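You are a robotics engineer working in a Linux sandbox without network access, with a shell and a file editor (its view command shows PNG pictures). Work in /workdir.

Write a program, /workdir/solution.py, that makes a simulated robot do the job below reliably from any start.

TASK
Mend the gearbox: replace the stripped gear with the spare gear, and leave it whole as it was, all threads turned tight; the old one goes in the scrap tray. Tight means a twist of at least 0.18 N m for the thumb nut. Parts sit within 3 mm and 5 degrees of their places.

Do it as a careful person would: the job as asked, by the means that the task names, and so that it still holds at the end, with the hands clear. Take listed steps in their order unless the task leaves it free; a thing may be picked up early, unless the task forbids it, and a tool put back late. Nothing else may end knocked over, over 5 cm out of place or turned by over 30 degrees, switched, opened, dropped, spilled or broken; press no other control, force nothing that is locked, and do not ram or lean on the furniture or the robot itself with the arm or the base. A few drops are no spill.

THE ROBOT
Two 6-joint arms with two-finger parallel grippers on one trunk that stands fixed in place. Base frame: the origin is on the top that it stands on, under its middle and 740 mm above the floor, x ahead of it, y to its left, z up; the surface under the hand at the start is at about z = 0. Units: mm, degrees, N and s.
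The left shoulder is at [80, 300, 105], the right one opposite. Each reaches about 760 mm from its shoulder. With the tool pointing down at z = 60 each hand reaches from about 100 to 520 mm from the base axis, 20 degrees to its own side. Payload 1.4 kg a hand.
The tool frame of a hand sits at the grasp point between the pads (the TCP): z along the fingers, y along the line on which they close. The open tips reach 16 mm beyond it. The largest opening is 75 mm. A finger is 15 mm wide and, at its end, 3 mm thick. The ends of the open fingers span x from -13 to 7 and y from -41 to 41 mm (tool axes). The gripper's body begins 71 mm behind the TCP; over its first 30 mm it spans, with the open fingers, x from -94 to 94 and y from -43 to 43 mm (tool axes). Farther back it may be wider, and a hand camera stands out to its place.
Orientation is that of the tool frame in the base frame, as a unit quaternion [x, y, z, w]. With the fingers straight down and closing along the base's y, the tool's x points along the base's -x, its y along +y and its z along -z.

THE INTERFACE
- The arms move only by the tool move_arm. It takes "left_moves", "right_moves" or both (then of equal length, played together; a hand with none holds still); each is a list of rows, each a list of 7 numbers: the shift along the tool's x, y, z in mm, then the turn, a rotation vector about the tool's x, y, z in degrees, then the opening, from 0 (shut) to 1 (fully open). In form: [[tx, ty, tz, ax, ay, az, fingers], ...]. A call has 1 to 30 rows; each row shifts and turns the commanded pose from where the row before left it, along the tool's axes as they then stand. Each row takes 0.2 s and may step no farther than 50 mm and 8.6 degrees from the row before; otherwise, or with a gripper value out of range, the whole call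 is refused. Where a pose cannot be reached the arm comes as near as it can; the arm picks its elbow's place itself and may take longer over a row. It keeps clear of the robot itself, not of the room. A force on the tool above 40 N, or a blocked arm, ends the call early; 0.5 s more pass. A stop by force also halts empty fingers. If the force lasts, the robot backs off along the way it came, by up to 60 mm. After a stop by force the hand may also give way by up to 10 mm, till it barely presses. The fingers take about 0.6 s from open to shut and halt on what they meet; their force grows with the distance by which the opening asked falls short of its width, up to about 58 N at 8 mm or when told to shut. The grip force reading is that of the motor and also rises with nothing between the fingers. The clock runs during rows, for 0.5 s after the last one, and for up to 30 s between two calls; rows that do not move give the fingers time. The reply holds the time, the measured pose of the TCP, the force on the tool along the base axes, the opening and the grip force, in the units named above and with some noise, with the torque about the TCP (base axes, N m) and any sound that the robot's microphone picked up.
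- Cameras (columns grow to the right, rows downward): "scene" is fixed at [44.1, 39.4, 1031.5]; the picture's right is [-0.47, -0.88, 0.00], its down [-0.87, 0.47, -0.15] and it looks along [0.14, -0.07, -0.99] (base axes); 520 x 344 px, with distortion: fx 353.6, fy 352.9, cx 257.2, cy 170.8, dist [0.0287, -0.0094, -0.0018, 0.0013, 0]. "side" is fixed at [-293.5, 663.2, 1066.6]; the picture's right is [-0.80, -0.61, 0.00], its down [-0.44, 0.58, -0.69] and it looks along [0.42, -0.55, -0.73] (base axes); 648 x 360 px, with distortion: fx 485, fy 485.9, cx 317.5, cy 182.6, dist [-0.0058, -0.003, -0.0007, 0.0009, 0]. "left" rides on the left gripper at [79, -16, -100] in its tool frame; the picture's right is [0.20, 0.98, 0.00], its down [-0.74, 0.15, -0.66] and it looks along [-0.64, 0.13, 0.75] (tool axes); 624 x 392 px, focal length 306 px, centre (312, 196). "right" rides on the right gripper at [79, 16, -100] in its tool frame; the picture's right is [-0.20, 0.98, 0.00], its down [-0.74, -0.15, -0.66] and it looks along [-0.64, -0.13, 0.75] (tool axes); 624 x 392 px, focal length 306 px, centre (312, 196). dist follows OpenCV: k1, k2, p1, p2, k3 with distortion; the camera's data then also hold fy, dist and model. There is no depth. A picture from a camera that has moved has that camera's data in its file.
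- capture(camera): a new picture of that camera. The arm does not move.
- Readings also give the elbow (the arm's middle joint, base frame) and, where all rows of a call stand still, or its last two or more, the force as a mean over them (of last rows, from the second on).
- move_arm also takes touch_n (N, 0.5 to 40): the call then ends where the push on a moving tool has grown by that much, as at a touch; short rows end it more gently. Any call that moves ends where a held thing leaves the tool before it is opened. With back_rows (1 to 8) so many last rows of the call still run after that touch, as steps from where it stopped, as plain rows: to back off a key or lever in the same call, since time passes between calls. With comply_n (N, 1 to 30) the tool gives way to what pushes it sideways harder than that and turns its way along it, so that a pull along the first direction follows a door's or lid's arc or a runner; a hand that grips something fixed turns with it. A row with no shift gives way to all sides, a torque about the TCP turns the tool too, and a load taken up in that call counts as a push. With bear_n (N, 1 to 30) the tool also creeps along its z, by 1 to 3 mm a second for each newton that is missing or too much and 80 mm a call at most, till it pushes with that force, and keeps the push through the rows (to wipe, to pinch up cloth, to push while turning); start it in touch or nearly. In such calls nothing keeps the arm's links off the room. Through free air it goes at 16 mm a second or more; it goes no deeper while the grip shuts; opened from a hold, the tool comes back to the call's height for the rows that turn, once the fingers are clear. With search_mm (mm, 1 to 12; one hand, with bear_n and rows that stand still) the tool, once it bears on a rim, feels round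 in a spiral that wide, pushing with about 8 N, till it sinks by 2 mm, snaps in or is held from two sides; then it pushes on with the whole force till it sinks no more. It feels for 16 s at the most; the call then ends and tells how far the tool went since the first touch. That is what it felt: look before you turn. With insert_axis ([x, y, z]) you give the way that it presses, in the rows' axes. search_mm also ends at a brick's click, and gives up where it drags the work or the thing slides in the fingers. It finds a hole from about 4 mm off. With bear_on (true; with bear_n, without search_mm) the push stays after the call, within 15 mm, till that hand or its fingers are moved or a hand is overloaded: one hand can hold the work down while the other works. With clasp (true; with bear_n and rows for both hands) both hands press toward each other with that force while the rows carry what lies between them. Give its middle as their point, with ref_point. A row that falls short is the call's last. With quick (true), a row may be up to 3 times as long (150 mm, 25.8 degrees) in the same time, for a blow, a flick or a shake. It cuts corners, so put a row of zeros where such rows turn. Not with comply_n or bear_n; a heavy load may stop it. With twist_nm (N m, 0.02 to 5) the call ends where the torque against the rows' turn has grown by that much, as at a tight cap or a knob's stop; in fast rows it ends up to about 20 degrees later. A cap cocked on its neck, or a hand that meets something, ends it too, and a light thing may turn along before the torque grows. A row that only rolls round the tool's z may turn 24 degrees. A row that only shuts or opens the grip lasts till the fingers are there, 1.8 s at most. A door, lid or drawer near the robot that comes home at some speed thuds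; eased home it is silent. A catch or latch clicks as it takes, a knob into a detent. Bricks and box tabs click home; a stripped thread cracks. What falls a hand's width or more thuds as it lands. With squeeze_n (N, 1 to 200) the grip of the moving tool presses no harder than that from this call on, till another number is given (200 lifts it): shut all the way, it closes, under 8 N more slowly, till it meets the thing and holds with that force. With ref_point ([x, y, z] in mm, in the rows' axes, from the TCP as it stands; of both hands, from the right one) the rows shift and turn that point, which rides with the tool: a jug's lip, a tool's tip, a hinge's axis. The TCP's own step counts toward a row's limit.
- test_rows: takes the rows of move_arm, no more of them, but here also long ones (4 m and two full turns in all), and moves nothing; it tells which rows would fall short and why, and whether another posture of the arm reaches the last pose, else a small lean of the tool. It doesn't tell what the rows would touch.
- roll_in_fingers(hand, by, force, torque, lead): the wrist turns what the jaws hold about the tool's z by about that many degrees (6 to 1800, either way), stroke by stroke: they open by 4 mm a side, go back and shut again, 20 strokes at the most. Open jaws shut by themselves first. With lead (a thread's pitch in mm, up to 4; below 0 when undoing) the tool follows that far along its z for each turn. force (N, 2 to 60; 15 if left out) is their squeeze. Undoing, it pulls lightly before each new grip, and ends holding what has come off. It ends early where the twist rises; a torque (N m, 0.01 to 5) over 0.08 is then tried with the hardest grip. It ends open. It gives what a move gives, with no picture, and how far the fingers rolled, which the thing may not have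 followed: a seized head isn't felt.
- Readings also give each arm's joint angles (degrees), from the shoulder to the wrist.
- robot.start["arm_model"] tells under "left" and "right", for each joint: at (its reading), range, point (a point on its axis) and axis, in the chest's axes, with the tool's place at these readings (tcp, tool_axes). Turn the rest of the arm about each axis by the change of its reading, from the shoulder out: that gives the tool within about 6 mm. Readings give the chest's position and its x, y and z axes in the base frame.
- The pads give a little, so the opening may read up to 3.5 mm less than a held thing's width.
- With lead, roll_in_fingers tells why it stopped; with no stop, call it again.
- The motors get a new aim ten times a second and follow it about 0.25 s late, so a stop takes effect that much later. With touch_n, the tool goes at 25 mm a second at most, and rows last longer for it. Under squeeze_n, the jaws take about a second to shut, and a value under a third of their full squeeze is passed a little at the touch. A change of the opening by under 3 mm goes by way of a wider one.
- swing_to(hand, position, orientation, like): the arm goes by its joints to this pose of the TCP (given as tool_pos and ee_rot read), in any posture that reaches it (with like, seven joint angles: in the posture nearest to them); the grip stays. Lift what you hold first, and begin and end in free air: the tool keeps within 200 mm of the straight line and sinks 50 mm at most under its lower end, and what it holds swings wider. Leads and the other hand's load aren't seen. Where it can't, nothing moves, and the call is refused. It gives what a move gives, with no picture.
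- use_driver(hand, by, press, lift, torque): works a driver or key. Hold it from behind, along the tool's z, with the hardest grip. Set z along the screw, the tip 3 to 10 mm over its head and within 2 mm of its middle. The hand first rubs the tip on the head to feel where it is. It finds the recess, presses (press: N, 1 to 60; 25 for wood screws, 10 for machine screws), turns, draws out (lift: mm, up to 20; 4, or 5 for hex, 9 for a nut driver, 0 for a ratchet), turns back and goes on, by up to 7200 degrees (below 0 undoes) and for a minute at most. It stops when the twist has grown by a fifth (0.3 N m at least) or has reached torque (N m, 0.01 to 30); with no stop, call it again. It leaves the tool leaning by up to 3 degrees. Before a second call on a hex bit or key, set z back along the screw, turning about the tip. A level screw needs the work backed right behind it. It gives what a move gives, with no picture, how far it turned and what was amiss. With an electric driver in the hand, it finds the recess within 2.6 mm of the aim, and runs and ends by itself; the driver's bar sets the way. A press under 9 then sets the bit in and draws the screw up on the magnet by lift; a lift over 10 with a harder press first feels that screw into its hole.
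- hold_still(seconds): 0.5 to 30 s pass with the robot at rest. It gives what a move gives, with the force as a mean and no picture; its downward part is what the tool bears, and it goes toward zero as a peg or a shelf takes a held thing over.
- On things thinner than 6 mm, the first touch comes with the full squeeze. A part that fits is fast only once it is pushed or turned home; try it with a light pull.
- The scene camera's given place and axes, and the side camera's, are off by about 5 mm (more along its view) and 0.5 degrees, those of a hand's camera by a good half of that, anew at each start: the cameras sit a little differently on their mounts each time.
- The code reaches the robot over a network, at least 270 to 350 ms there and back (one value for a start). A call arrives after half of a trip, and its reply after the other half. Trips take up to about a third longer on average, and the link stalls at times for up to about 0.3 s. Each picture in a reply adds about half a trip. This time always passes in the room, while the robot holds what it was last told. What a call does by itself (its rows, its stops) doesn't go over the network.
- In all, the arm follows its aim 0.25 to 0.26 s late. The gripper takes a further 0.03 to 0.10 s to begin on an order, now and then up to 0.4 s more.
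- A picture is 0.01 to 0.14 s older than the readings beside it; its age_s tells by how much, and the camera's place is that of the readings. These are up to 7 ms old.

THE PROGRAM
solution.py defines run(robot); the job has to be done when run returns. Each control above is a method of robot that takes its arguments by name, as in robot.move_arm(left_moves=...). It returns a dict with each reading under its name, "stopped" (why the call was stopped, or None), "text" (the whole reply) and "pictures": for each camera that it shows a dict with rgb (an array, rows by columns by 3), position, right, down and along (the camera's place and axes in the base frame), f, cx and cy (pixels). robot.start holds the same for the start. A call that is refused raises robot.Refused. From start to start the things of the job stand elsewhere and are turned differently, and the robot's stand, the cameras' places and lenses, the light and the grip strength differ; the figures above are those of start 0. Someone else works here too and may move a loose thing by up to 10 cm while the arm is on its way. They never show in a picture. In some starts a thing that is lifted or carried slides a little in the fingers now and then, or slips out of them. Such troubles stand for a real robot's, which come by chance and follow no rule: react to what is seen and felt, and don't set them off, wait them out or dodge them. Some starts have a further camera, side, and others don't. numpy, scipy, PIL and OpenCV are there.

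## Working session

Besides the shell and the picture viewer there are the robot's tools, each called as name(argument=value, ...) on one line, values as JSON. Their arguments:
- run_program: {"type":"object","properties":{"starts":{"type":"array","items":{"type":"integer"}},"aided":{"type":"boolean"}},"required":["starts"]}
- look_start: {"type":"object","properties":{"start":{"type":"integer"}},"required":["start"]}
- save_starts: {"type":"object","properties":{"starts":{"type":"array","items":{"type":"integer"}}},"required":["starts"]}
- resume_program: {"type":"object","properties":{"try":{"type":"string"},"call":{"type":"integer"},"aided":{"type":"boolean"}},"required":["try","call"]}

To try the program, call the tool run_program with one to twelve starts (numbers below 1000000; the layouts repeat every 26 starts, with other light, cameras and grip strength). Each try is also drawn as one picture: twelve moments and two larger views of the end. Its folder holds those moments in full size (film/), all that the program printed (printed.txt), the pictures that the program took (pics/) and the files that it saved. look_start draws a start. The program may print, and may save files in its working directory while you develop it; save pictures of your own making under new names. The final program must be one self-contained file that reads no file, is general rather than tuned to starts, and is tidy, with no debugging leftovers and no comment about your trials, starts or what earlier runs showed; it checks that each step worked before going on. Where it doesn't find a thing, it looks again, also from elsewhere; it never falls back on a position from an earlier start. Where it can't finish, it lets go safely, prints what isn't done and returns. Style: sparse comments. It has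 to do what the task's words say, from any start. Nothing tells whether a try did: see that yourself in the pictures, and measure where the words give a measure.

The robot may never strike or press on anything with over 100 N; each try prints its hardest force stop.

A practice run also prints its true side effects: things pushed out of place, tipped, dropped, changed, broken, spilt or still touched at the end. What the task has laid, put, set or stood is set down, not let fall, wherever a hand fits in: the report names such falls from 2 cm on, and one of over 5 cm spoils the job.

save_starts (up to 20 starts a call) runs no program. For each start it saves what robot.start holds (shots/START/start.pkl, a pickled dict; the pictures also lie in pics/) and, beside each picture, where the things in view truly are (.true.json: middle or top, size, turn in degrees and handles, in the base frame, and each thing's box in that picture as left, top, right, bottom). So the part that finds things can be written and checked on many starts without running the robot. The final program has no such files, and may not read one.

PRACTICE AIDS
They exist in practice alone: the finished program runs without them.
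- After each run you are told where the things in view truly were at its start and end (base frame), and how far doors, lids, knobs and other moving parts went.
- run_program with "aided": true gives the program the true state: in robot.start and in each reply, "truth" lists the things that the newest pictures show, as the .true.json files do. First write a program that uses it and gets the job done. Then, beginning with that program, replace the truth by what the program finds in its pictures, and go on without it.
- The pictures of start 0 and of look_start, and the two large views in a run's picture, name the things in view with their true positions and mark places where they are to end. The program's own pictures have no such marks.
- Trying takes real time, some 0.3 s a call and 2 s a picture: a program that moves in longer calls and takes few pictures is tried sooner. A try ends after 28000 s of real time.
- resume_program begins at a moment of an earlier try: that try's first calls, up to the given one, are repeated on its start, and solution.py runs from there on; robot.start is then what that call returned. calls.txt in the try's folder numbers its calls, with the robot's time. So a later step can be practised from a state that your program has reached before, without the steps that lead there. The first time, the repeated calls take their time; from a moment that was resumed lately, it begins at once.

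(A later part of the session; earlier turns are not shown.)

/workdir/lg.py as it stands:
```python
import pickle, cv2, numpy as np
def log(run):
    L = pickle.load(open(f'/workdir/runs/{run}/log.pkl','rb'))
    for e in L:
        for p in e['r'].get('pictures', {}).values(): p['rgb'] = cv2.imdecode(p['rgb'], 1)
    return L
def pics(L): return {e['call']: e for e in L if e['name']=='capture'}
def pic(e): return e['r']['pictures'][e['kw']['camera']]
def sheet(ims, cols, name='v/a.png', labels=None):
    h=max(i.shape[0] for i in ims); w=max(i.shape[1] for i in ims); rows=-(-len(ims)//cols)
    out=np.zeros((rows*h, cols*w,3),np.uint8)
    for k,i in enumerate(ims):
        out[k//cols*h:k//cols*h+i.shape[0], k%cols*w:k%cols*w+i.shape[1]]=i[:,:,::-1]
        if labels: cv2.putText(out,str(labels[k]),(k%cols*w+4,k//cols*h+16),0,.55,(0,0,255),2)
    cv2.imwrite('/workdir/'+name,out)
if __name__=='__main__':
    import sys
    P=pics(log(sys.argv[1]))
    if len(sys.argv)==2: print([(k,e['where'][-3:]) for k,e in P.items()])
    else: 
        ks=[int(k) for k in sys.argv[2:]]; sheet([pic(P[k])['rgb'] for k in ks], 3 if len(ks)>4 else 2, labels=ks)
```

run_program(starts=[13,14,15,18,27,19,20,22], aided=true)

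```text
start 13: the program ran to its end; ended at 1764 s after 1032 calls; force stops 0; side effects: none; picture: runs/035_start13/film.png
truly, at the start (base frame, mm): motor pinion middle [299.0, -115.0, 61.0], turned -45.0 degrees; output gear middle [349.0, -166.0, 66.0], turned -45.0 degrees; spare gear middle [159.0, -163.0, 14.0], turned -133.0 degrees; bearing plate middle [330.0, -146.0, 87.0], turned -45.0 degrees; thumb nut middle [279.0, -95.0, 92.0], turned -45.0 degrees; thumb nut middle [381.0, -197.0, 92.0], turned -45.0 degrees; stripped gear middle [323.0, -139.0, 66.0], turned -45.0 degrees; scrap top [170.0, -1.0, 4.0], turned -53.0 degrees; gearbox leaflet middle [482.0, 96.0, 133.0], turned -40.0 degrees; scrap tray middle [170.0, -1.0, 14.0], turned -53.0 degrees
truly, at the end (base frame, mm): motor pinion middle [299.0, -115.0, 61.0], turned -55.0 degrees; output gear middle [349.0, -166.0, 66.0], turned -49.0 degrees; spare gear middle [323.0, -139.0, 66.0], turned 114.0 degrees; bearing plate middle [330.0, -146.0, 87.0], turned -45.0 degrees; thumb nut middle [279.0, -95.0, 91.0], turned 44.0 degrees; thumb nut middle [381.0, -197.0, 91.0], turned -22.0 degrees; stripped gear middle [174.0, 4.0, 18.0], turned -59.0 degrees; scrap top [170.0, -1.0, 4.0], turned -53.0 degrees; cross screwdriver middle [-183.0, 522.0, 101.0], turned -45.0 degrees; tool block middle [-212.0, 552.0, 35.0], turned -45.0 degrees; scrap tray middle [170.0, -1.0, 14.0], turned -53.0 degrees
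[154 320s]   !! ['heard: thud']
[156 322s] DROP thumb nut [120 -12  88] -> [104 -14   7] 0
[156 322s] the thumb nut slipped out of the fingers; trying again
[181 359s] DROP bearing plate [ -9 -78  64] -> [ -9 -65   7] 0
[181 359s] the bearing plate slipped out of the fingers; trying again
[208 404s] DROP stripped gear [-82  71  59] -> [-38 155  14] 180
[208 404s] the stripped gear slipped out of the fingers; trying again
[417 788s] the stripped gear could not be set upright; trying again
[470 865s] DROP spare gear [ -9 -77  55] -> [-38 -88  16] 11
[470 865s] the spare gear slipped out of the fingers; trying again
[499 910s] the spare gear is no longer where it was seen; trying again
[517 944s] the spare gear is no longer where it was seen; trying again
[578 1044s] DROP spare gear [-12   0 102] -> [-74 134  14] 0
[578 1044s] the spare gear slipped out of the fingers; trying again
[654 1144s] DROP bearing plate [-17 -61  60] -> [-12 -64   7] 0
[654 1144s] the bearing plate slipped out of the fingers; trying again
[760 1286s] DROP thumb nut [112 -15  83] -> [-63 -98   7] 0
[760 1286s] the thumb nut slipped out of the fingers; trying again
[916 1558s] DROP thumb nut [-77 -21 101] -> [-98 -77   7] 0
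[916 1558s] the thumb nut slipped out of the fingers; trying again
[1032 1764s] end

start 14: the program ran to its end; ended at 1409 s after 835 calls; force stops 0; side effects: none; picture: runs/035_start14/film.png
truly, at the start (base frame, mm): motor pinion middle [380.0, 196.0, 61.0], turned -135.0 degrees; output gear middle [329.0, 146.0, 66.0], turned -135.0 degrees; spare gear middle [184.0, -40.0, 14.0], turned 8.0 degrees; bearing plate middle [349.0, 165.0, 87.0], turned -135.0 degrees; thumb nut middle [400.0, 216.0, 92.0], turned -135.0 degrees; thumb nut middle [298.0, 114.0, 92.0], turned -135.0 degrees; stripped gear middle [356.0, 172.0, 66.0], turned -135.0 degrees; scrap top [549.0, 260.0, 4.0], turned -173.0 degrees; box of circlips middle [362.0, -345.0, 37.0], turned -137.0 degrees; box of motor brushes middle [273.0, -446.0, 37.0], turned -132.0 degrees; scrap tray middle [549.0, 260.0, 14.0], turned -173.0 degrees; gearbox leaflet middle [567.0, -43.0, 133.0], turned -134.0 degrees
truly, at the end (base frame, mm): motor pinion middle [380.0, 196.0, 61.0], turned -133.0 degrees; output gear middle [329.0, 146.0, 66.0], turned -135.0 degrees; spare gear middle [356.0, 172.0, 66.0], turned 94.0 degrees; bearing plate middle [349.0, 165.0, 87.0], turned -135.0 degrees; thumb nut middle [400.0, 216.0, 91.0], turned 155.0 degrees; thumb nut middle [298.0, 114.0, 91.0], turned 89.0 degrees; stripped gear middle [550.0, 260.0, 18.0], turned -97.0 degrees; scrap top [549.0, 260.0, 4.0], turned -173.0 degrees; box of motor brushes middle [273.0, -446.0, 37.0], turned -132.0 degrees; box of circlips middle [362.0, -345.0, 37.0], turned -137.0 degrees
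[81 176s]   !! ['heard: thud']
[83 179s] DROP thumb nut [-131   -2   91] -> [-131    3    7] 0
[83 179s] the thumb nut slipped out of the fingers; trying again
[180 361s] DROP bearing plate [-10 -77  64] -> [ -3 -55   7] 0
[180 361s] the bearing plate slipped out of the fingers; trying again
[244 467s]   !! ['heard: thud']
[246 470s] DROP spare gear [-12   1  97] -> [ 25 110  14] 0
[246 470s] the spare gear slipped out of the fingers; trying again
[278 512s] DROP spare gear [ -9  -1 100] -> [-10  61  14] 180
[278 512s] the spare gear slipped out of the fingers; trying again
[298 549s] the spare gear is no longer where it was seen; trying again
[311 569s] the spare gear is no longer where it was seen; trying again
[506 887s] DROP bearing plate [-10 -39 101] -> [ -4 -55   7] 0
[506 887s] the bearing plate slipped out of the fingers; trying again
[835 1409s] end

start 15: the program ran to its end; ended at 1374 s after 787 calls; force stops 0; side effects: none; picture: runs/035_start15/film.png
truly, at the start (base frame, mm): motor pinion middle [380.0, 196.0, 61.0], turned -135.0 degrees; output gear middle [329.0, 146.0, 66.0], turned -135.0 degrees; spare gear middle [133.0, 124.0, 14.0], turned -135.0 degrees; bearing plate middle [349.0, 165.0, 87.0], turned -135.0 degrees; thumb nut middle [400.0, 216.0, 92.0], turned -135.0 degrees; thumb nut middle [298.0, 114.0, 92.0], turned -135.0 degrees; stripped gear middle [356.0, 172.0, 66.0], turned -135.0 degrees; scrap top [495.0, 341.0, 4.0], turned -15.0 degrees; box of circlips middle [362.0, -345.0, 37.0], turned -137.0 degrees; scrap tray middle [495.0, 341.0, 14.0], turned -15.0 degrees; box of motor brushes middle [273.0, -446.0, 37.0], turned -132.0 degrees; gearbox leaflet middle [540.0, -10.0, 133.0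], turned -131.0 degrees
truly, at the end (base frame, mm): motor pinion middle [380.0, 196.0, 61.0], turned -135.0 degrees; output gear middle [329.0, 146.0, 66.0], turned -135.0 degrees; spare gear middle [356.0, 172.0, 66.0], turned -61.0 degrees; bearing plate middle [349.0, 165.0, 87.0], turned -135.0 degrees; thumb nut middle [400.0, 216.0, 91.0], turned -120.0 degrees; thumb nut middle [298.0, 114.0, 91.0], turned 97.0 degrees; stripped gear middle [496.0, 340.0, 18.0], turned -87.0 degrees; scrap top [495.0, 341.0, 4.0], turned -15.0 degrees; box of motor brushes middle [273.0, -446.0, 37.0], turned -132.0 degrees; box of circlips middle [362.0, -345.0, 37.0], turned -137.0 degrees; scrap tray middle [495.0, 341.0, 14.0], turned -15.0 degrees
[96 221s]   !! ['heard: thud']
[98 224s] DROP thumb nut [-133   -3   92] -> [-153  -22   12] 87
[98 224s] the thumb nut slipped out of the fingers; trying again
[259 547s]   !! ['heard: thud']
[261 550s] DROP bearing plate [-11 -68  74] -> [ -1 -63   7] 0
[261 550s] the bearing plate slipped out of the fingers; trying again
[497 884s] DROP thumb nut [ 70  -4 100] -> [70 -1 98] 0
[524 918s] the thumb nut slipped out of the fingers; trying again
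[619 1097s] DROP thumb nut [-130   -3   73] -> [-128  -34    7] 0
[619 1097s] the thumb nut slipped out of the fingers; trying again
[683 1185s] DROP thumb nut [-131    4   83] -> [-134  -16    7] 0
[683 1185s] the thumb nut slipped out of the fingers; trying again
[787 1374s] end

start 18: the program ran to its end; ended at 1126 s after 645 calls; force stops 0; side effects: none; picture: runs/035_start18/film.png
truly, at the start (base frame, mm): motor pinion middle [380.0, 196.0, 61.0], turned -135.0 degrees; output gear middle [329.0, 146.0, 66.0], turned -135.0 degrees; spare gear middle [245.0, 4.0, 14.0], turned 32.0 degrees; bearing plate middle [349.0, 165.0, 87.0], turned -135.0 degrees; thumb nut middle [400.0, 216.0, 92.0], turned -135.0 degrees; thumb nut middle [298.0, 114.0, 92.0], turned -135.0 degrees; stripped gear middle [356.0, 172.0, 66.0], turned -135.0 degrees; scrap top [449.0, 378.0, 4.0], turned -98.0 degrees; scrap tray middle [449.0, 378.0, 14.0], turned -98.0 degrees; box of circlips middle [362.0, -345.0, 37.0], turned -137.0 degrees; gearbox leaflet middle [513.0, -3.0, 133.0], turned -137.0 degrees; box of motor brushes middle [273.0, -446.0, 37.0], turned -132.0 degrees
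truly, at the end (base frame, mm): motor pinion middle [380.0, 196.0, 61.0], turned -110.0 degrees; output gear middle [329.0, 145.0, 66.0], turned -133.0 degrees; spare gear middle [356.0, 172.0, 66.0], turned 95.0 degrees; bearing plate middle [349.0, 165.0, 87.0], turned -135.0 degrees; thumb nut middle [400.0, 216.0, 91.0], turned 159.0 degrees; thumb nut middle [298.0, 114.0, 91.0], turned 89.0 degrees; stripped gear middle [453.0, 380.0, 18.0], turned -81.0 degrees; scrap top [449.0, 378.0, 4.0], turned -98.0 degrees; box of motor brushes middle [273.0, -446.0, 37.0], turned -132.0 degrees; box of circlips middle [362.0, -345.0, 37.0], turned -137.0 degrees; scrap tray middle [449.0, 378.0, 14.0], turned -98.0 degrees
[310 562s] DROP bearing plate [-10   0 103] -> [-2 -2 87] 0
[310 562s] the bearing plate slipped out of the fingers; trying again
[344 606s] DROP thumb nut [ 72   3 103] -> [70 -1 98] 0
[344 606s] the thumb nut slipped out of the fingers; trying again
[452 797s] DROP thumb nut [-92 -57  56] -> [-66 -57   7] 180
[452 797s] the thumb nut slipped out of the fingers; trying again
[543 951s] DROP thumb nut [-72   0  99] -> [-75  -2  98] 0
[645 1126s] end

start 27: the program ran to its end; ended at 1832 s after 815 calls; force stops 0; side effects: none; picture: runs/035_start27/film.png
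truly, at the start (base frame, mm): motor pinion middle [299.0, -115.0, 61.0], turned -45.0 degrees; output gear middle [349.0, -166.0, 66.0], turned -45.0 degrees; spare gear middle [352.0, -379.0, 14.0], turned -124.0 degrees; bearing plate middle [330.0, -146.0, 87.0], turned -45.0 degrees; thumb nut middle [279.0, -95.0, 92.0], turned -45.0 degrees; thumb nut middle [381.0, -197.0, 92.0], turned -45.0 degrees; stripped gear middle [323.0, -139.0, 66.0], turned -45.0 degrees; scrap top [161.0, -19.0, 4.0], turned -104.0 degrees; gearbox leaflet middle [485.0, 14.0, 133.0], turned -48.0 degrees; scrap tray middle [161.0, -19.0, 14.0], turned -104.0 degrees
truly, at the end (base frame, mm): motor pinion middle [299.0, -115.0, 61.0], turned -59.0 degrees; output gear middle [349.0, -166.0, 66.0], turned -50.0 degrees; spare gear middle [352.0, -379.0, 14.0], turned -124.0 degrees; bearing plate middle [291.0, -152.0, 17.0], turned -49.0 degrees; thumb nut middle [230.0, -175.0, 7.0], turned -39.0 degrees; thumb nut middle [422.0, -252.0, 7.0], turned -5.0 degrees; stripped gear middle [323.0, -139.0, 66.0], turned -37.0 degrees; scrap top [156.0, -16.0, 4.0], turned -108.0 degrees; cross screwdriver middle [-183.0, 522.0, 101.0], turned -45.0 degrees; tool block middle [-212.0, 552.0, 35.0], turned -45.0 degrees; electric cross screwdriver middle [-243.0, 581.0, 159.0], turned -45.0 degrees; scrap tray middle [156.0, -16.0, 14.0], turned -108.0 degrees
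[78 180s]   !! ['heard: thud']
[80 182s] DROP thumb nut [-82 -74  56] -> [-116  -56    7] 180
[80 182s] the thumb nut slipped out of the fingers; trying again
[94 208s] the thumb nut is no longer where it was seen; trying again
[242 477s] DROP thumb nut [ 81  -5 104] -> [79 -4 98] 0
[242 477s] the thumb nut slipped out of the fingers; trying again
[271 524s]   !! ['heard: thud']
[273 527s] DROP thumb nut [101 -10 103] -> [118   1   7] 180
[273 527s] the thumb nut slipped out of the fingers; trying again
[302 577s] no grip on the thumb nut; trying again
[338 645s] no grip on the thumb nut; trying again
[362 696s] the thumb nut is no longer where it was seen; trying again
[382 737s] the thumb nut is no longer where it was seen; trying again
[439 848s]   !! ['heard: thud']
[441 851s] DROP bearing plate [-10 -67  70] -> [  7 -64   7] 180
[441 851s] the bearing plate slipped out of the fingers; trying again
[470 906s] no grip on the bearing plate; trying again
[525 1052s] the bearing plate lies where the fingers do not get at it; trying again
[573 1179s] the bearing plate lies where the fingers do not get at it; trying again
[621 1307s] the bearing plate lies where the fingers do not get at it; trying again
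[669 1435s] the bearing plate lies where the fingers do not get at it; trying again
[717 1562s] the bearing plate lies where the fingers do not get at it; trying again
[765 1688s] the bearing plate lies where the fingers do not get at it; trying again
[813 1816s] the bearing plate lies where the fingers do not get at it; giving up
[813 1816s] Stopped: the bearing plate could not be handled. Not done: lift off the bearing plate, scrap the stripped gear, fit the spare gear, put th
[815 1832s] end

start 19: the program ran to its end; ended at 1124 s after 656 calls; force stops 0; side effects: none; picture: runs/035_start19/film.png
truly, at the start (base frame, mm): motor pinion middle [330.0, -193.0, 61.0], turned -90.0 degrees; output gear middle [330.0, -264.0, 66.0], turned -90.0 degrees; spare gear middle [414.0, -256.0, 14.0], turned -7.0 degrees; bearing plate middle [330.0, -237.0, 87.0], turned -90.0 degrees; thumb nut middle [330.0, -165.0, 92.0], turned -90.0 degrees; thumb nut middle [330.0, -309.0, 92.0], turned -90.0 degrees; stripped gear middle [330.0, -226.0, 66.0], turned -90.0 degrees; scrap top [177.0, -84.0, 4.0], turned -94.0 degrees; gearbox leaflet middle [562.0, -233.0, 133.0], turned -90.0 degrees; scrap tray middle [177.0, -84.0, 14.0], turned -94.0 degrees; tool block middle [440.0, 640.0, 35.0], turned -90.0 degrees; box of circlips middle [700.0, -588.0, 37.0], turned -92.0 degrees
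truly, at the end (base frame, mm): output gear middle [330.0, -264.0, 66.0], turned -92.0 degrees; spare gear middle [330.0, -226.0, 66.0], turned -112.0 degrees; bearing plate middle [330.0, -237.0, 87.0], turned -90.0 degrees; thumb nut middle [330.0, -165.0, 91.0], turned 130.0 degrees; thumb nut middle [330.0, -309.0, 91.0], turned 139.0 degrees; stripped gear middle [174.0, -82.0, 18.0], turned -32.0 degrees; scrap top [177.0, -84.0, 4.0], turned -94.0 degrees; scrap tray middle [177.0, -84.0, 14.0], turned -94.0 degrees; tool block middle [440.0, 640.0, 35.0], turned -90.0 degrees
[241 455s] DROP spare gear [-1 65 51] -> [ 1 63 14] 0
[241 455s] the spare gear slipped out of the fingers; trying again
[273 496s] DROP spare gear [-13   4 102] -> [-4 79 14] 180
[273 496s] the spare gear slipped out of the fingers; trying again
[656 1124s] end

start 20: the program ran to its end; ended at 1059 s after 563 calls; force stops 0; side effects: none; picture: runs/035_start20/film.png
truly, at the start (base frame, mm): motor pinion middle [330.0, -43.0, 61.0], turned -90.0 degrees; output gear middle [330.0, -114.0, 66.0], turned -90.0 degrees; spare gear middle [291.0, -277.0, 14.0], turned 115.0 degrees; bearing plate middle [330.0, -87.0, 87.0], turned -90.0 degrees; thumb nut middle [330.0, -15.0, 92.0], turned -90.0 degrees; thumb nut middle [330.0, -159.0, 92.0], turned -90.0 degrees; stripped gear middle [330.0, -76.0, 66.0], turned -90.0 degrees; scrap top [333.0, 186.0, 4.0], turned -102.0 degrees; scrap tray middle [333.0, 186.0, 14.0], turned -102.0 degrees; gearbox leaflet middle [568.0, 38.0, 133.0], turned -95.0 degrees; box of circlips middle [700.0, -438.0, 37.0], turned -92.0 degrees; box of motor brushes middle [708.0, -573.0, 37.0], turned -87.0 degrees
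truly, at the end (base frame, mm): output gear middle [330.0, -114.0, 66.0], turned -90.0 degrees; spare gear middle [330.0, -76.0, 66.0], turned 113.0 degrees; bearing plate middle [330.0, -87.0, 87.0], turned -90.0 degrees; thumb nut middle [330.0, -15.0, 91.0], turned 105.0 degrees; thumb nut middle [330.0, -159.0, 91.0], turned 116.0 degrees; stripped gear middle [338.0, 194.0, 18.0], turned 26.0 degrees; scrap top [333.0, 186.0, 4.0], turned -102.0 degrees; scrap tray middle [333.0, 186.0, 14.0], turned -102.0 degrees
[208 429s] DROP stripped gear [-10  -2  98] -> [  54 -223   16] 135
[208 429s] the stripped gear slipped out of the fingers; trying again
[480 884s] DROP thumb nut [-72   5 110] -> [-66  -7  98] 0
[480 884s] the thumb nut slipped out of the fingers; trying again
[563 1058s] end

start 22: the program ran to its end; ended at 1407 s after 735 calls; force stops 0; side effects: none; picture: runs/035_start22/film.png
truly, at the start (base frame, mm): motor pinion middle [380.0, 196.0, 61.0], turned -135.0 degrees; output gear middle [329.0, 146.0, 66.0], turned -135.0 degrees; spare gear middle [40.0, 118.0, 14.0], turned -109.0 degrees; bearing plate middle [349.0, 165.0, 87.0], turned -135.0 degrees; thumb nut middle [400.0, 216.0, 92.0], turned -135.0 degrees; thumb nut middle [298.0, 114.0, 92.0], turned -135.0 degrees; stripped gear middle [356.0, 172.0, 66.0], turned -135.0 degrees; scrap top [484.0, 282.0, 4.0], turned -36.0 degrees; scrap tray middle [484.0, 282.0, 14.0], turned -36.0 degrees; box of circlips middle [362.0, -345.0, 37.0], turned -137.0 degrees; box of motor brushes middle [273.0, -446.0, 37.0], turned -132.0 degrees; gearbox leaflet middle [596.0, 31.0, 133.0], turned -138.0 degrees
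truly, at the end (base frame, mm): motor pinion middle [380.0, 196.0, 61.0], turned -147.0 degrees; output gear middle [329.0, 146.0, 66.0], turned -136.0 degrees; spare gear middle [356.0, 172.0, 66.0], turned 121.0 degrees; bearing plate middle [348.0, 165.0, 87.0], turned -135.0 degrees; thumb nut middle [416.0, 254.0, 7.0], turned -75.0 degrees; thumb nut middle [298.0, 114.0, 91.0], turned 90.0 degrees; stripped gear middle [484.0, 283.0, 18.0], turned -96.0 degrees; scrap top [485.0, 282.0, 4.0], turned -36.0 degrees; box of motor brushes middle [273.0, -446.0, 37.0], turned -132.0 degrees; box of circlips middle [362.0, -345.0, 37.0], turned -137.0 degrees; scrap tray middle [485.0, 282.0, 14.0], turned -36.0 degrees
[82 182s] DROP thumb nut [-91  -2 105] -> [-74   8  98] 0
[82 182s] the thumb nut slipped out of the fingers; trying again
[253 489s] DROP spare gear [ 42 -52  86] -> [ 63 -55  14] 0
[253 489s] the spare gear slipped out of the fingers; trying again
[273 528s] the spare gear is no longer where it was seen; trying again
[364 679s] DROP bearing plate [-33 -82  67] -> [ -27 -106    7] 0
[364 679s] the bearing plate slipped out of the fingers; trying again
[394 734s] DROP bearing plate [-16 -12  99] -> [ -5   9 103] 0
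[394 734s] the left arm was stopped on its way: the held thing left the tool; trying again
[464 826s] DROP thumb nut [148  10  53] -> [154  19   7] 0
[464 826s] the thumb nut slipped out of the fingers; trying again
[586 1037s] DROP thumb nut [-128   -1   73] -> [-113   -7    7] 180
[586 1037s] the thumb nut slipped out of the fingers; trying again
[601 1062s] the thumb nut lies where the fingers do not get at it; trying again
[620 1110s] the thumb nut lies where the fingers do not get at it; trying again
[639 1158s] the thumb nut lies where the fingers do not get at it; trying again
[658 1205s] the thumb nut lies where the fingers do not get at it; trying again
[676 1252s] the thumb nut lies where the fingers do not get at it; trying again
[695 1299s] the thumb nut lies where the fingers do not get at it; trying again
[714 1346s] the thumb nut lies where the fingers do not get at it; trying again
[733 1393s] the thumb nut lies where the fingers do not get at it; giving up
[733 1393s] Stopped: the thumb nut could not be handled. Not done: tighten a thumb nut.
[735 1407s] end
```

```bash
cd /workdir; grep -nE "push|thread_on|== install" runs/035_start18/trace.txt | head -24 | cut -c1-150; echo; awk -F'[][ ]' '$2>=586 && $2<=622' runs/035_start22/trace.txt | cut -c1-220; echo;  awk -F'[][ ]' '$2>=441 && $2<=526' runs/035_start27/trace.txt | grep -v "measure bearing plate False" | cut -c1-220
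```

```text
122:[223 439s] == install spare gear
142:[261 491s] thread_on 80.3 [-3.6, 0.2, -3.0]
143:[264 496s] push False -20 64.8 [2.5, -1.1, 4.1]
144:[266 499s] push False -15 64.4 [-0.3, -0.9, 2.8]
145:[268 502s] push False -10 64.2 [0.4, -0.7, 4.3]
146:[270 504s] push False -5 63.9 [3.0, -2.2, 4.5]
147:[272 507s] push False -12 63.4 [-0.1, 0.7, 3.2]
148:[274 511s] push False -20 60.6 [3.8, -2.2, 5.9]
149:[276 514s] push False -25 59.3 [6.3, -4.3, 7.1]
150:[278 516s] push False -30 57.8 [5.1, -2.2, 7.9]
151:[280 519s] push False -35 57.0 [3.3, -1.8, 7.0]
152:[282 522s] push True -42 52.8 [3.0, -1.5, 4.1]
155:[287 530s] == install bearing plate
180:[314 567s] == install bearing plate
325:[572 984s] thread_on 91.4 [1.2, -0.5, 2.0]

[586 1037s] DROP thumb nut [-128   -1   73] -> [-113   -7    7] 180
[586 1037s] the thumb nut slipped out of the fingers; trying again
[586 1037s] == recover thumb nut
[590 1042s] sight 0.92 246 [ 0.02  0.77  0.    0.16 -0.02 -0.11]
[590 1042s] measure thumb nut False 0.00 0 [-0.    0.    0.01  0.   -0.   -0.  ] [392.71 220.02  85.5 ] tilt 0.0 ([416.0, 254.0, 7.0], -75.0, 180)
[592 1045s] sight 0.90 159 [ 0.67 -1.19 -0.68  0.04 -0.24  0.24]
[592 1045s] measure thumb nut False 0.02 1 [-0.    0.01  0.15 -0.01 -0.    0.  ] [392.71 220.02  85.5 ] tilt 0.0 ([416.0, 254.0, 7.0], -75.0, 180)
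[592 1045s] == fasten thumb nut
[592 1045s] == find thumb nut
[594 1048s] measure thumb nut False 0.00 0 None [391.   220.68   0.  ] tilt 0.0 ([416.0, 254.0, 7.0], -75.0, 180)
[600 1062s] make_out thumb nut True [411.18 256.29] [409.88 258.11   4.42] 178 ([416.0, 254.0, 7.0], -75.0, 180)
[601 1062s] measure thumb nut False 0.00 0 None [409.63 258.24  13.96] tilt 178.3 ([416.0, 254.0, 7.0], -75.0, 180)
[601 1062s] == rescue thumb nut
[601 1062s] the thumb nut lies where the fingers do not get at it; trying again
[601 1062s] == recover thumb nut
[605 1075s] sight 0.92 245 [ 0.4   1.65  0.56  0.06  0.37 -0.22]
[605 1075s] measure thumb nut False 0.00 0 [-0.   -0.01 -0.1   0.01 -0.   -0.  ] [392.71 220.02  85.5 ] tilt 0.0 ([416.0, 254.0, 7.0], -75.0, 180)
[607 1078s] sight 0.88 156 [ 0.52 -1.71 -0.06  0.11 -0.34  0.25]
[607 1078s] measure thumb nut False 0.04 2 [-0.    0.01  0.19 -0.01 -0.    0.  ] [392.71 220.02  85.5 ] tilt 0.0 ([416.0, 254.0, 7.0], -75.0, 180)
[611 1088s] == fasten thumb nut
[611 1088s] == find thumb nut
[613 1094s] measure thumb nut False 0.00 0 None [409.63 258.24  13.96] tilt 178.3 ([416.0, 254.0, 7.0], -75.0, 180)
[619 1110s] make_out thumb nut True [407.17 259.76] [409.34 257.93   5.79] 175 ([416.0, 254.0, 7.0], -75.0, 180)
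[620 1110s] measure thumb nut False 0.00 0 None [408.43 257.83  15.3 ] tilt 174.5 ([416.0, 254.0, 7.0], -75.0, 180)
[620 1110s] == rescue thumb nut
[620 1110s] the thumb nut lies where the fingers do not get at it; trying again
[620 1110s] == recover thumb nut

[441 851s] DROP bearing plate [-10 -67  70] -> [  7 -64   7] 180
[441 851s] the bearing plate slipped out of the fingers; trying again
[441 851s] == recover bearing plate
[445 857s] sight 0.68 99 [ 0.45  0.3  -0.56 -0.05  0.37  0.07]
[447 860s] sight 0.71 82 [-0.51  0.76  0.39 -0.01  0.01 -0.13]
[447 860s] == remove bearing plate
[447 860s] == find bearing plate
[455 879s] make_out bearing plate True [ 297.93 -194.06] [ 286.51 -177.08   13.76] 173 ([288.0, -187.0, 7.0], -46.0, 180)
[456 879s] == rescue bearing plate
[457 879s] any_grasp w 28 lean 30 cam 0.3 heading -67 [-59.64   0.     1.9 ] [-10.61  13.16 122.53  42.71  59.11  40.45]
[460 895s] settle 0.75 [ 0.26 -0.03  0.06  0.17 -0.06 -0.14]
[461 895s] track True [ 280.85 -177.91   12.94] ([288.0, -187.0, 7.0], -46.0, 180)
[463 897s] settle 0.98 [ 0.19 -0.02 -0.03  0.14 -0.1  -0.07]
[464 897s] track True [ 282.54 -180.29   12.26] ([288.0, -187.0, 7.0], -46.0, 180)
[466 900s] settle 1.09 [ 0.26  0.11 -0.07  0.1  -0.06  0.08]
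[468 902s] settle 1.32 [ 0.39  0.26  0.05 -0.15  0.03  0.21]
[470 906s] no grip on the bearing plate; trying again
[470 906s] == recover bearing plate
[474 915s] sight 0.65 90 [-0.68  3.08  1.37  2.28  0.3   0.8 ]
[476 919s] sight 0.80 90 [ 0.16  0.71 -1.79  0.1  -0.23 -0.09]
[476 919s] == remove bearing plate
[476 919s] == find bearing plate
[484 937s] make_out bearing plate True [ 315.38 -191.54] [ 305.65 -156.59   37.21] 163 ([303.0, -174.0, 17.0], -54.0, 119)
[485 937s] == rescue bearing plate
[487 937s] any_shove [ 90.72 -59.5   21.47] [ 11.69 -47.08  21.47] 35 [-11.73   3.63 134.87  21.56  60.6   42.53]
[490 954s] sight 0.80 41 [-1.55  3.67 -1.62 -0.13 -0.06  0.09]
[491 956s] settle 1.01 [ 0.39  0.26  0.08 -0.22  0.1   0.29]
[493 964s] == find bearing plate
[508 1005s] make_out bearing plate True [ 288.79 -150.16] [ 300.87 -153.72   20.05] 120 ([299.0, -164.0, 17.0], -49.0, 119)
[508 1005s] == rescue bearing plate
[510 1005s] any_shove [ 87.34 -49.51  23.16] [  7.53 -44.01  23.16] 20 [ -3.37   7.85 124.03  35.9   74.39  45.82]
[514 1022s] sight 0.89 67 [ 0.91  0.57  0.48 -0.02 -0.06 -0.14]
[515 1024s] settle 0.97 [ 0.32  0.34  0.06 -0.28 -0.    0.2 ]
[517 1032s] == find bearing plate
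[525 1052s] make_out bearing plate True [ 282.17 -138.78] [ 293.18 -141.57   17.53] 116 ([291.0, -152.0, 17.0], -49.0, 119)
[525 1052s] == rescue bearing plate
[525 1052s] the bearing plate lies where the fingers do not get at it; trying again
[525 1052s] == recover bearing plate
```

```bash
cd /workdir && python - <<'EOF'
import lg
a=lg.pics(lg.log('035_start27')); b=lg.pics(lg.log('035_start22'))
ks=[450,452,454,456,461,464,474,480,521]
ks=[min(a,key=lambda c:abs(c-k)) for k in ks]; kb=[min(b,key=lambda c:abs(c-k)) for k in (596,598,600)]
lg.sheet([lg.pic(a[k])['rgb'][:, :] for k in ks]+[lg.pic(b[k])['rgb'] for k in kb],3,labels=ks+kb)
EOF
```

```text
(no output)
```

View /workdir/v/a.png

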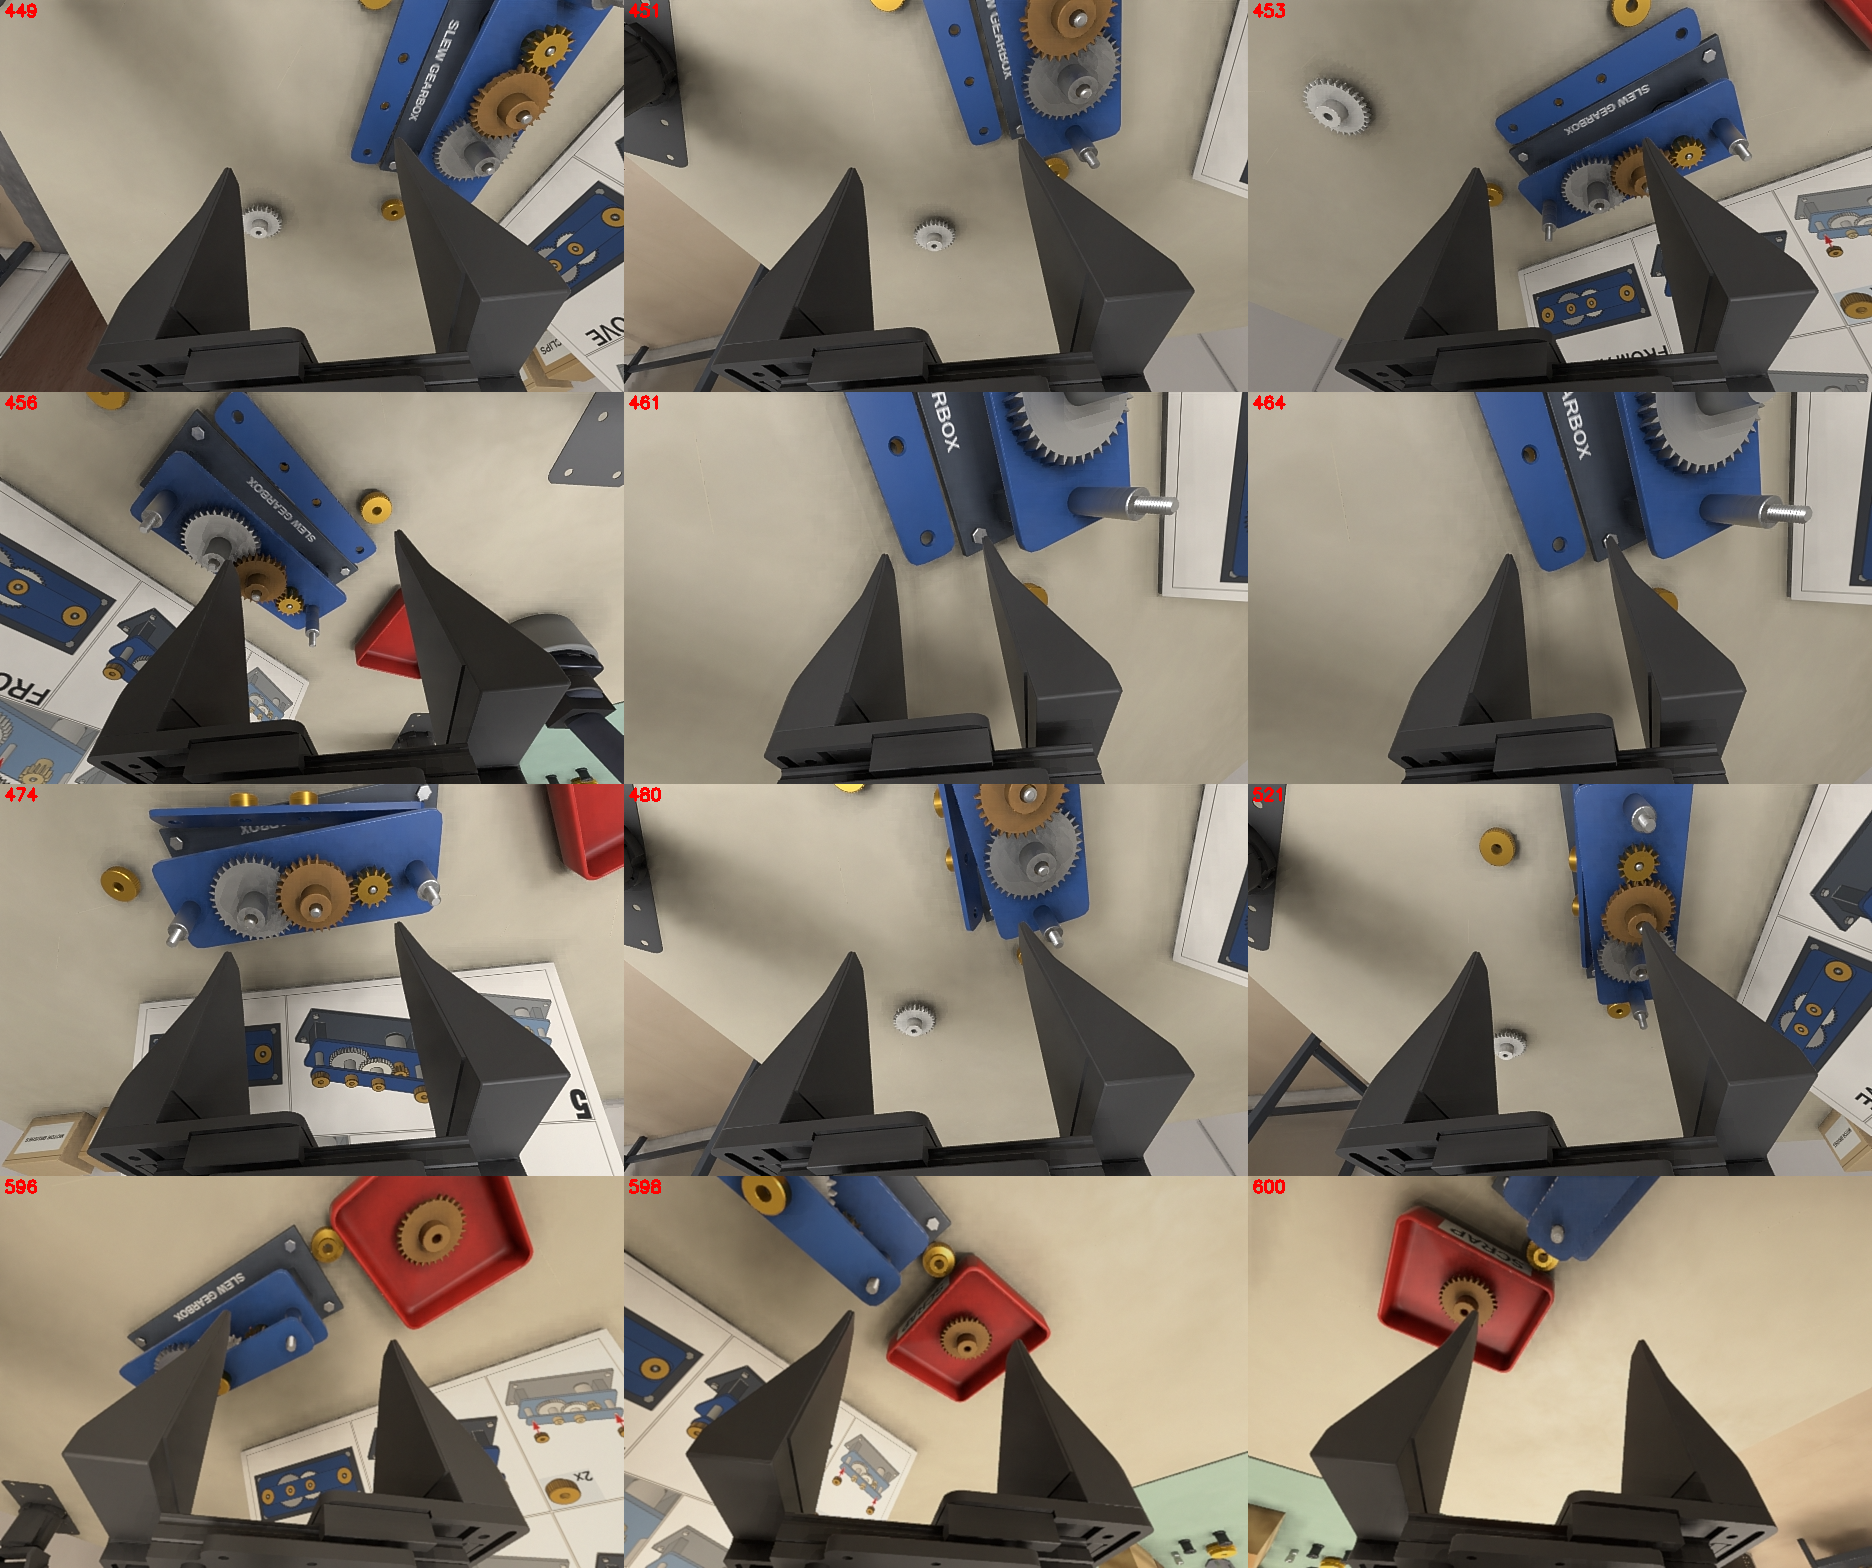

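```bash
cd /workdir && awk -F'[][ ]' '$2>=208 && $2<=450' runs/035_start13/trace.txt | grep -E "make_out|any_|free_spot|lower|close_on|inverted|approach|again" | cut -c1-170; echo; awk -F'[][ ]' '$2>=470 && $2<=560' runs/035_start13/trace.txt | grep -E "make_out|any_|track|lower|close_on|inverted|approach|again" | cut -c1-170
```

```text
[208 404s] the stripped gear slipped out of the fingers; trying again
[226 444s] inverted stripped gear ([420.0, -12.0, 14.0], 12.0, 180)
[227 444s] any_grasp w 22 lean 40 cam 0.6 heading -97 [-0.   0.   1.5] [20.06 52.41 65.73 69.34 49.03 77.61]
[239 464s] close_on stripped gear 22.2 41.8 [-2.57 -0.36  7.65]
[241 466s] free_spot [ 252. -252.    0.] 95
[250 488s] lower 7.7 [-0.1, 0.3, 1.9] [ 251.52 -250.14   35.7 ] 44
[254 496s] inverted stripped gear ([264.0, -206.0, 14.0], 123.0, 179)
[255 496s] any_grasp w 22 lean 40 cam 0.6 heading -80 [0.  0.  1.5] [ -7.4   21.75 120.05  65.41  58.1   43.76]
[266 513s] close_on stripped gear 22.1 41.3 [-3.09 -0.58  7.07]
[268 515s] free_spot [ 252. -252.    0.] 95
[276 534s] lower 6.9 [-0.3, 0.2, 1.6] [ 252.03 -251.64   34.23] 44
[280 542s] inverted stripped gear ([252.0, -196.0, 15.0], -91.0, 176)
[281 542s] any_grasp w 22 lean 30 cam 0.5 heading 107 [ 0.  -0.   1.5] [ 60.63   0.5  137.95  50.95 116.7  -70.67]
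[294 564s] close_on stripped gear 22.4 41.6 [-5.56  1.5   8.4 ]
[296 566s] free_spot [ 236. -252.    0.] 104
[303 581s] lower 10.2 [-0.6, -0.3, 1.7] [ 238.44 -250.54   38.8 ] 44
[307 587s] inverted stripped gear ([240.0, -204.0, 15.0], -141.0, 176)
[308 587s] any_grasp w 22 lean 40 cam 0.6 heading -81 [0.  0.  1.5] [ -6.67  18.56 125.25  64.12  58.73  42.38]
[321 609s] close_on stripped gear 22.8 41.6 [-4.87 -0.89  7.29]
[323 610s] free_spot [ 252. -252.    0.] 95
[330 629s] lower 8.7 [0.8, -0.4, 3.7] [ 250.36 -253.1    34.84] 44
[334 637s] inverted stripped gear ([251.0, -195.0, 15.0], 2.0, 177)
[335 637s] any_grasp w 22 lean 30 cam 0.5 heading 136 [ 0.  -0.   1.5] [  61.93  -20.13  154.21   39.14  117.51 -103.52]
[348 658s] close_on stripped gear 22.7 40.4 [-5.78  3.41  8.65]
[350 660s] free_spot [ 268. -284.    0.] 104
[356 675s] lower 10.3 [-0.3, -1.4, 3.3] [ 270.39 -282.4    38.68] 45
[360 683s] inverted stripped gear ([279.0, -240.0, 14.0], -94.0, 180)
[361 683s] any_grasp w 46 lean 40 cam 0.6 heading -133 [-0.  0. 10.] [-26.36 -10.5  156.64  30.09  48.52  95.23]
[370 700s] close_on stripped gear 46.2 41.8 [ 8.32  1.27 -1.49]
[372 702s] free_spot [ 300. -284.    0.] 96
[381 725s] lower 0.1 [-0.3, 0.5, 3.7] [ 298.86 -267.6    29.48] 44
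[391 747s] make_out stripped gear True [ 300.84 -265.61] [ 296.31 -264.63   22.99] 90 ([289.0, -261.0, 21.0], -177.0, 90)
[392 747s] any_grasp w 46 lean 36 cam 0.3 heading 83 [-0. -0. 13.] [ 40.97  -8.23 146.54  31.33 122.47 -48.47]
[405 767s] close_on stripped gear 46.7 41.7 [14.4  -0.27 17.27]
[407 769s] free_spot [ 252. -252.    0.] 27
[415 784s] lower -0.4 [-0.8, 0.0, 3.9] [ 251.26 -252.47   26.95] 43
[417 788s] the stripped gear could not be set upright; trying again
[429 808s] approach [ 250.57 -259.16] (0, 0)
[437 818s] close_on stripped gear 16.6 42.2 [ 1.15 -0.27 32.48]
[447 834s] lower 9.6 [0.1, 1.9, 3.0] [178.49   3.31  42.02] 1

[470 865s] the spare gear slipped out of the fingers; trying again
[484 891s] make_out spare gear True [ 257.24 -188.66] [ 255.09 -186.31   14.78] 11 ([248.0, -184.0, 16.0], 175.0, 11)
[486 891s] approach [ 256.41 -186.14] (0, 0)
[499 910s] the spare gear is no longer where it was seen; trying again
[513 937s] make_out spare gear True [ 256.97 -186.92] [ 254.55 -186.81   14.74] 10 ([248.0, -184.0, 16.0], 175.0, 11)
[515 937s] approach [ 254.97 -187.56] (0, 0)
[517 944s] the spare gear is no longer where it was seen; trying again
[531 971s] make_out spare gear True [ 257.04 -187.36] [ 254.7  -186.72   15.11] 13 ([248.0, -184.0, 16.0], 175.0, 11)
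[533 971s] any_grasp w 46 lean 40 cam 0.6 heading 148 [-0. -0. 16.] [  69.43  -26.96  166.19   25.43  125.66 -114.3 ]
[537 982s] track True [ 255.96 -184.93   15.32] ([248.0, -184.0, 16.0], 175.0, 11)
[539 984s] track True [ 255.96 -184.93   15.32] ([248.0, -184.0, 16.0], 175.0, 11)
[543 989s] close_on spare gear 46.7 40.9 [-10.42   0.7   18.81]
[554 1012s] lower 0.7 [0.4, -0.6, 2.9] [ 236.83 -255.87   22.31] 40
[560 1019s] approach [ 238.48 -256.76] (-45, 0)
```

```bash
cd /workdir && awk -F'[][ ]' '$2>=273 && $2<=420' runs/035_start27/trace.txt | grep -E "make_out|any_|track|lower|close_on|inverted|approach|again" | cut -c1-170; echo; awk -F'[][ ]' '$2>=278 && $2<=440' runs/035_start14/trace.txt | grep -E "make_out|any_|track|lower|close_on|inverted|approach|again" | cut -c1-170
```

```text
[273 527s] the thumb nut slipped out of the fingers; trying again
[287 554s] make_out thumb nut True [ 407.3  -216.68] [ 409.71 -212.08    5.26] 174 ([412.0, -221.0, 7.0], -159.0, 180)
[288 554s] inverted thumb nut ([412.0, -221.0, 7.0], -159.0, 180)
[289 554s] any_grasp w 14 lean 20 cam 0.3 heading -73 [ 0.    0.   -3.25] [-1.54 38.51 82.52 71.24 72.28 57.38]
[293 567s] track True [ 405.7  -213.79    5.45] ([412.0, -221.0, 7.0], -159.0, 180)
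[296 569s] track True [ 405.72 -212.75    5.22] ([412.0, -221.0, 7.0], -159.0, 180)
[302 577s] no grip on the thumb nut; trying again
[322 621s] make_out thumb nut True [ 414.26 -214.9 ] [ 409.71 -211.86    5.75] 172 ([412.0, -220.0, 7.0], -162.0, 180)
[323 621s] inverted thumb nut ([412.0, -220.0, 7.0], -162.0, 180)
[324 621s] any_grasp w 14 lean 20 cam 0.3 heading -73 [-0.    0.   -3.25] [-1.5  38.44 82.46 71.34 72.27 57.44]
[328 634s] track True [ 405.6  -212.53    5.84] ([412.0, -220.0, 7.0], -162.0, 180)
[331 637s] track True [ 405.93 -211.82    5.69] ([412.0, -220.0, 7.0], -162.0, 180)
[338 645s] no grip on the thumb nut; trying again
[357 686s] inverted thumb nut ([410.0, -220.0, 7.0], -163.0, 180)
[358 686s] any_grasp w 14 lean 10 cam 0.2 heading -58 [-0.    0.   -3.25] [ 3.1  35.58 82.73 69.77 81.8  48.23]
[362 696s] track False [ 411.22 -213.47    9.1 ] ([410.0, -220.0, 7.0], -163.0, 180)
[362 696s] the thumb nut is no longer where it was seen; trying again
[376 724s] make_out thumb nut True [ 413.17 -216.62] [ 408.17 -212.08    5.01] 176 ([410.0, -220.0, 7.0], -163.0, 180)
[377 724s] inverted thumb nut ([410.0, -220.0, 7.0], -163.0, 180)
[378 724s] any_grasp w 14 lean 10 cam 0.2 heading -59 [-0.    0.   -3.25] [ 3.43 36.26 82.4  69.38 81.79 48.54]
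[382 737s] track False [ 412.24 -213.14    6.18] ([410.0, -220.0, 7.0], -163.0, 180)
[382 737s] the thumb nut is no longer where it was seen; trying again
[396 765s] make_out thumb nut True [ 413.29 -216.9 ] [ 407.66 -212.94   10.45] 8 ([410.0, -220.0, 7.0], -163.0, 180)
[397 765s] inverted thumb nut ([410.0, -220.0, 7.0], -163.0, 180)
[398 765s] any_grasp w 14 lean 30 cam 0.5 heading -103 [ 0.   -0.   -3.25] [ -7.97  28.86 102.18  55.28  59.45  81.2 ]
[403 781s] track True [ 403.8  -212.82    7.88] ([410.0, -220.0, 7.0], -163.0, 180)
[406 783s] track True [ 403.76 -211.32    7.84] ([410.0, -220.0, 7.0], -163.0, 180)
[410 789s] close_on thumb nut 12.4 41.2 [-0.8  -0.21  9.42]

[278 512s] the spare gear slipped out of the fingers; trying again
[292 537s] make_out spare gear True [397.28 124.64] [389.28 131.38  13.05] 0 ([394.0, 130.0, 14.0], 114.0, 180)
[293 537s] inverted spare gear ([394.0, 130.0, 14.0], 114.0, 180)
[294 537s] any_grasp w 22 lean 10 cam -0.2 heading -18 [-0.   0.  -1.5] [ 27.5   25.5   92.71  52.75  86.62 -19.21]
[298 549s] track False [388.46 130.35  15.96] ([394.0, 130.0, 14.0], 114.0, 180)
[298 549s] the spare gear is no longer where it was seen; trying again
[306 561s] inverted spare gear ([394.0, 130.0, 14.0], 114.0, 180)
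[307 561s] any_grasp w 22 lean 10 cam -0.2 heading -18 [-0.  -0.  -1.5] [ 27.41  25.12  93.08  52.71  86.54 -19.31]
[311 569s] track False [388.35 132.11  16.83] ([394.0, 130.0, 14.0], 114.0, 180)
[311 569s] the spare gear is no longer where it was seen; trying again
[319 581s] inverted spare gear ([394.0, 130.0, 14.0], 114.0, 180)
[320 581s] any_grasp w 46 lean 0 cam -0.0 heading -18 [-0.  0. 13.] [ 28.85  35.35  81.65  63.43  89.63 -18.13]
[324 588s] track True [387.61 130.31  16.89] ([394.0, 130.0, 14.0], 114.0, 180)
[325 588s] track True [387.61 130.31  16.89] ([394.0, 130.0, 14.0], 114.0, 180)
[328 593s] close_on spare gear 46.6 42.3 [ 0.41 -0.42 -8.18]
[339 612s] lower 0.6 [1.9, -0.5, 3.3] [255.47 268.47  22.37] 23
[343 619s] inverted spare gear ([267.0, 280.0, 14.0], -163.0, 180)
[344 619s] any_grasp w 46 lean 40 cam 0.6 heading 64 [-0. -0. 13.] [-20.63  28.28 114.38  70.69  65.76  30.25]
[348 629s] track True [258.62 278.95  14.12] ([267.0, 280.0, 14.0], -163.0, 180)
[350 630s] track True [259.09 278.42  14.09] ([267.0, 280.0, 14.0], -163.0, 180)
[354 636s] close_on spare gear 46.5 42.7 [ 9.01 -0.54 -2.04]
[364 657s] lower 1.3 [-1.0, 0.2, 2.8] [300.02 274.35  30.9 ] 44
[368 663s] inverted spare gear ([299.0, 246.0, 14.0], 31.0, 180)
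[369 663s] any_grasp w 46 lean 40 cam 0.6 heading 132 [-0.  0. 10.] [-23.41  -5.93 152.46  28.43  50.22  96.68]
[374 678s] track True [292.79 245.43  15.2 ] ([299.0, 246.0, 14.0], 31.0, 180)
[376 680s] track True [292.29 244.81  15.32] ([299.0, 246.0, 14.0], 31.0, 180)
[379 684s] close_on spare gear 46.8 41.5 [ 6.01 -0.55 -0.44]
[390 708s] lower 1.7 [-0.1, 0.5, 2.0] [301.39 294.47  30.11] 44
[400 731s] make_out spare gear True [317.48 296.01] [310.89 290.96  22.99] 90 ([317.0, 289.0, 24.0], -176.0, 90)
[401 731s] any_grasp w 46 lean 22 cam 0.2 heading -83 [-0. -0. 13.] [ 22.67  -7.   138.8   35.36 107.64 -65.46]
[406 746s] track True [312.59 289.97  24.26] ([317.0, 289.0, 24.0], -176.0, 90)
[409 748s] track True [312.76 290.63  24.1 ] ([317.0, 289.0, 24.0], -176.0, 90)
[413 754s] close_on spare gear 46.6 42.7 [12.95  0.48  8.71]
[423 770s] lower 0.7 [-0.5, -0.1, 2.1] [283.48 304.39  23.25] 41
[428 778s] approach [287.28 320.38] (0, 0)
[435 787s] close_on spare gear 16.3 38.1 [ 0.65 -0.89 32.44]
```

```bash
cd /workdir && cat mkcases.py && sed -i "s/'034'/'034','035'/" mkcases.py; grep -n "035" mkcases.py
```

```text
import glob, pickle, re, os, sys, numpy as np
cases=[]
for d in sorted(glob.glob('runs/0[23]*')):
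    run=os.path.basename(d)
    if int(run[:3])<26 or not os.path.exists(d+'/log.pkl') or not os.path.exists(d+'/trace.txt'): continue
    tr=open(d+'/trace.txt').read()
    if 'make_out' not in tr: continue
    L=pickle.load(open(d+'/log.pkl','rb')); st=pickle.load(open(d+'/states.pkl','rb'))
    caps=[e for e in L if e['name']=='capture' and 'make_out' in e['where']]
    for m in re.finditer(r'\[(\d+) \d+s\] make_out (\w+ \w+) (True|False) \[ *([-\d.]+) +([-\d.]+) *\]', tr):
        call=int(m[1]); es=[e for e in caps if e['call']<=call][-3:]; point=np.array([float(m[4]),float(m[5])])
        ts=[t for e in es for t in e['r'].get('truth',[]) if t['name']==m[2]]
        if not any('truth' in e['r'] for e in es): continue
        t=min(ts,key=lambda t:np.linalg.norm(t['centre'][:2]-point),default=None)
        if t and np.linalg.norm(t['centre'][:2]-point)>75: t=None
        first=max(s for s in st if s<=call)
        pin=[t for e in L for t in e['r'].get('truth',[]) if t['name']=='output gear'][0]
        cases.append(dict(run=run,call=call,name=m[2],point=point,truth=t,views=es,state=st[first],pin=pin))
pickle.dump(cases,open('old/cases34.pkl','wb')); print(len(cases))
```

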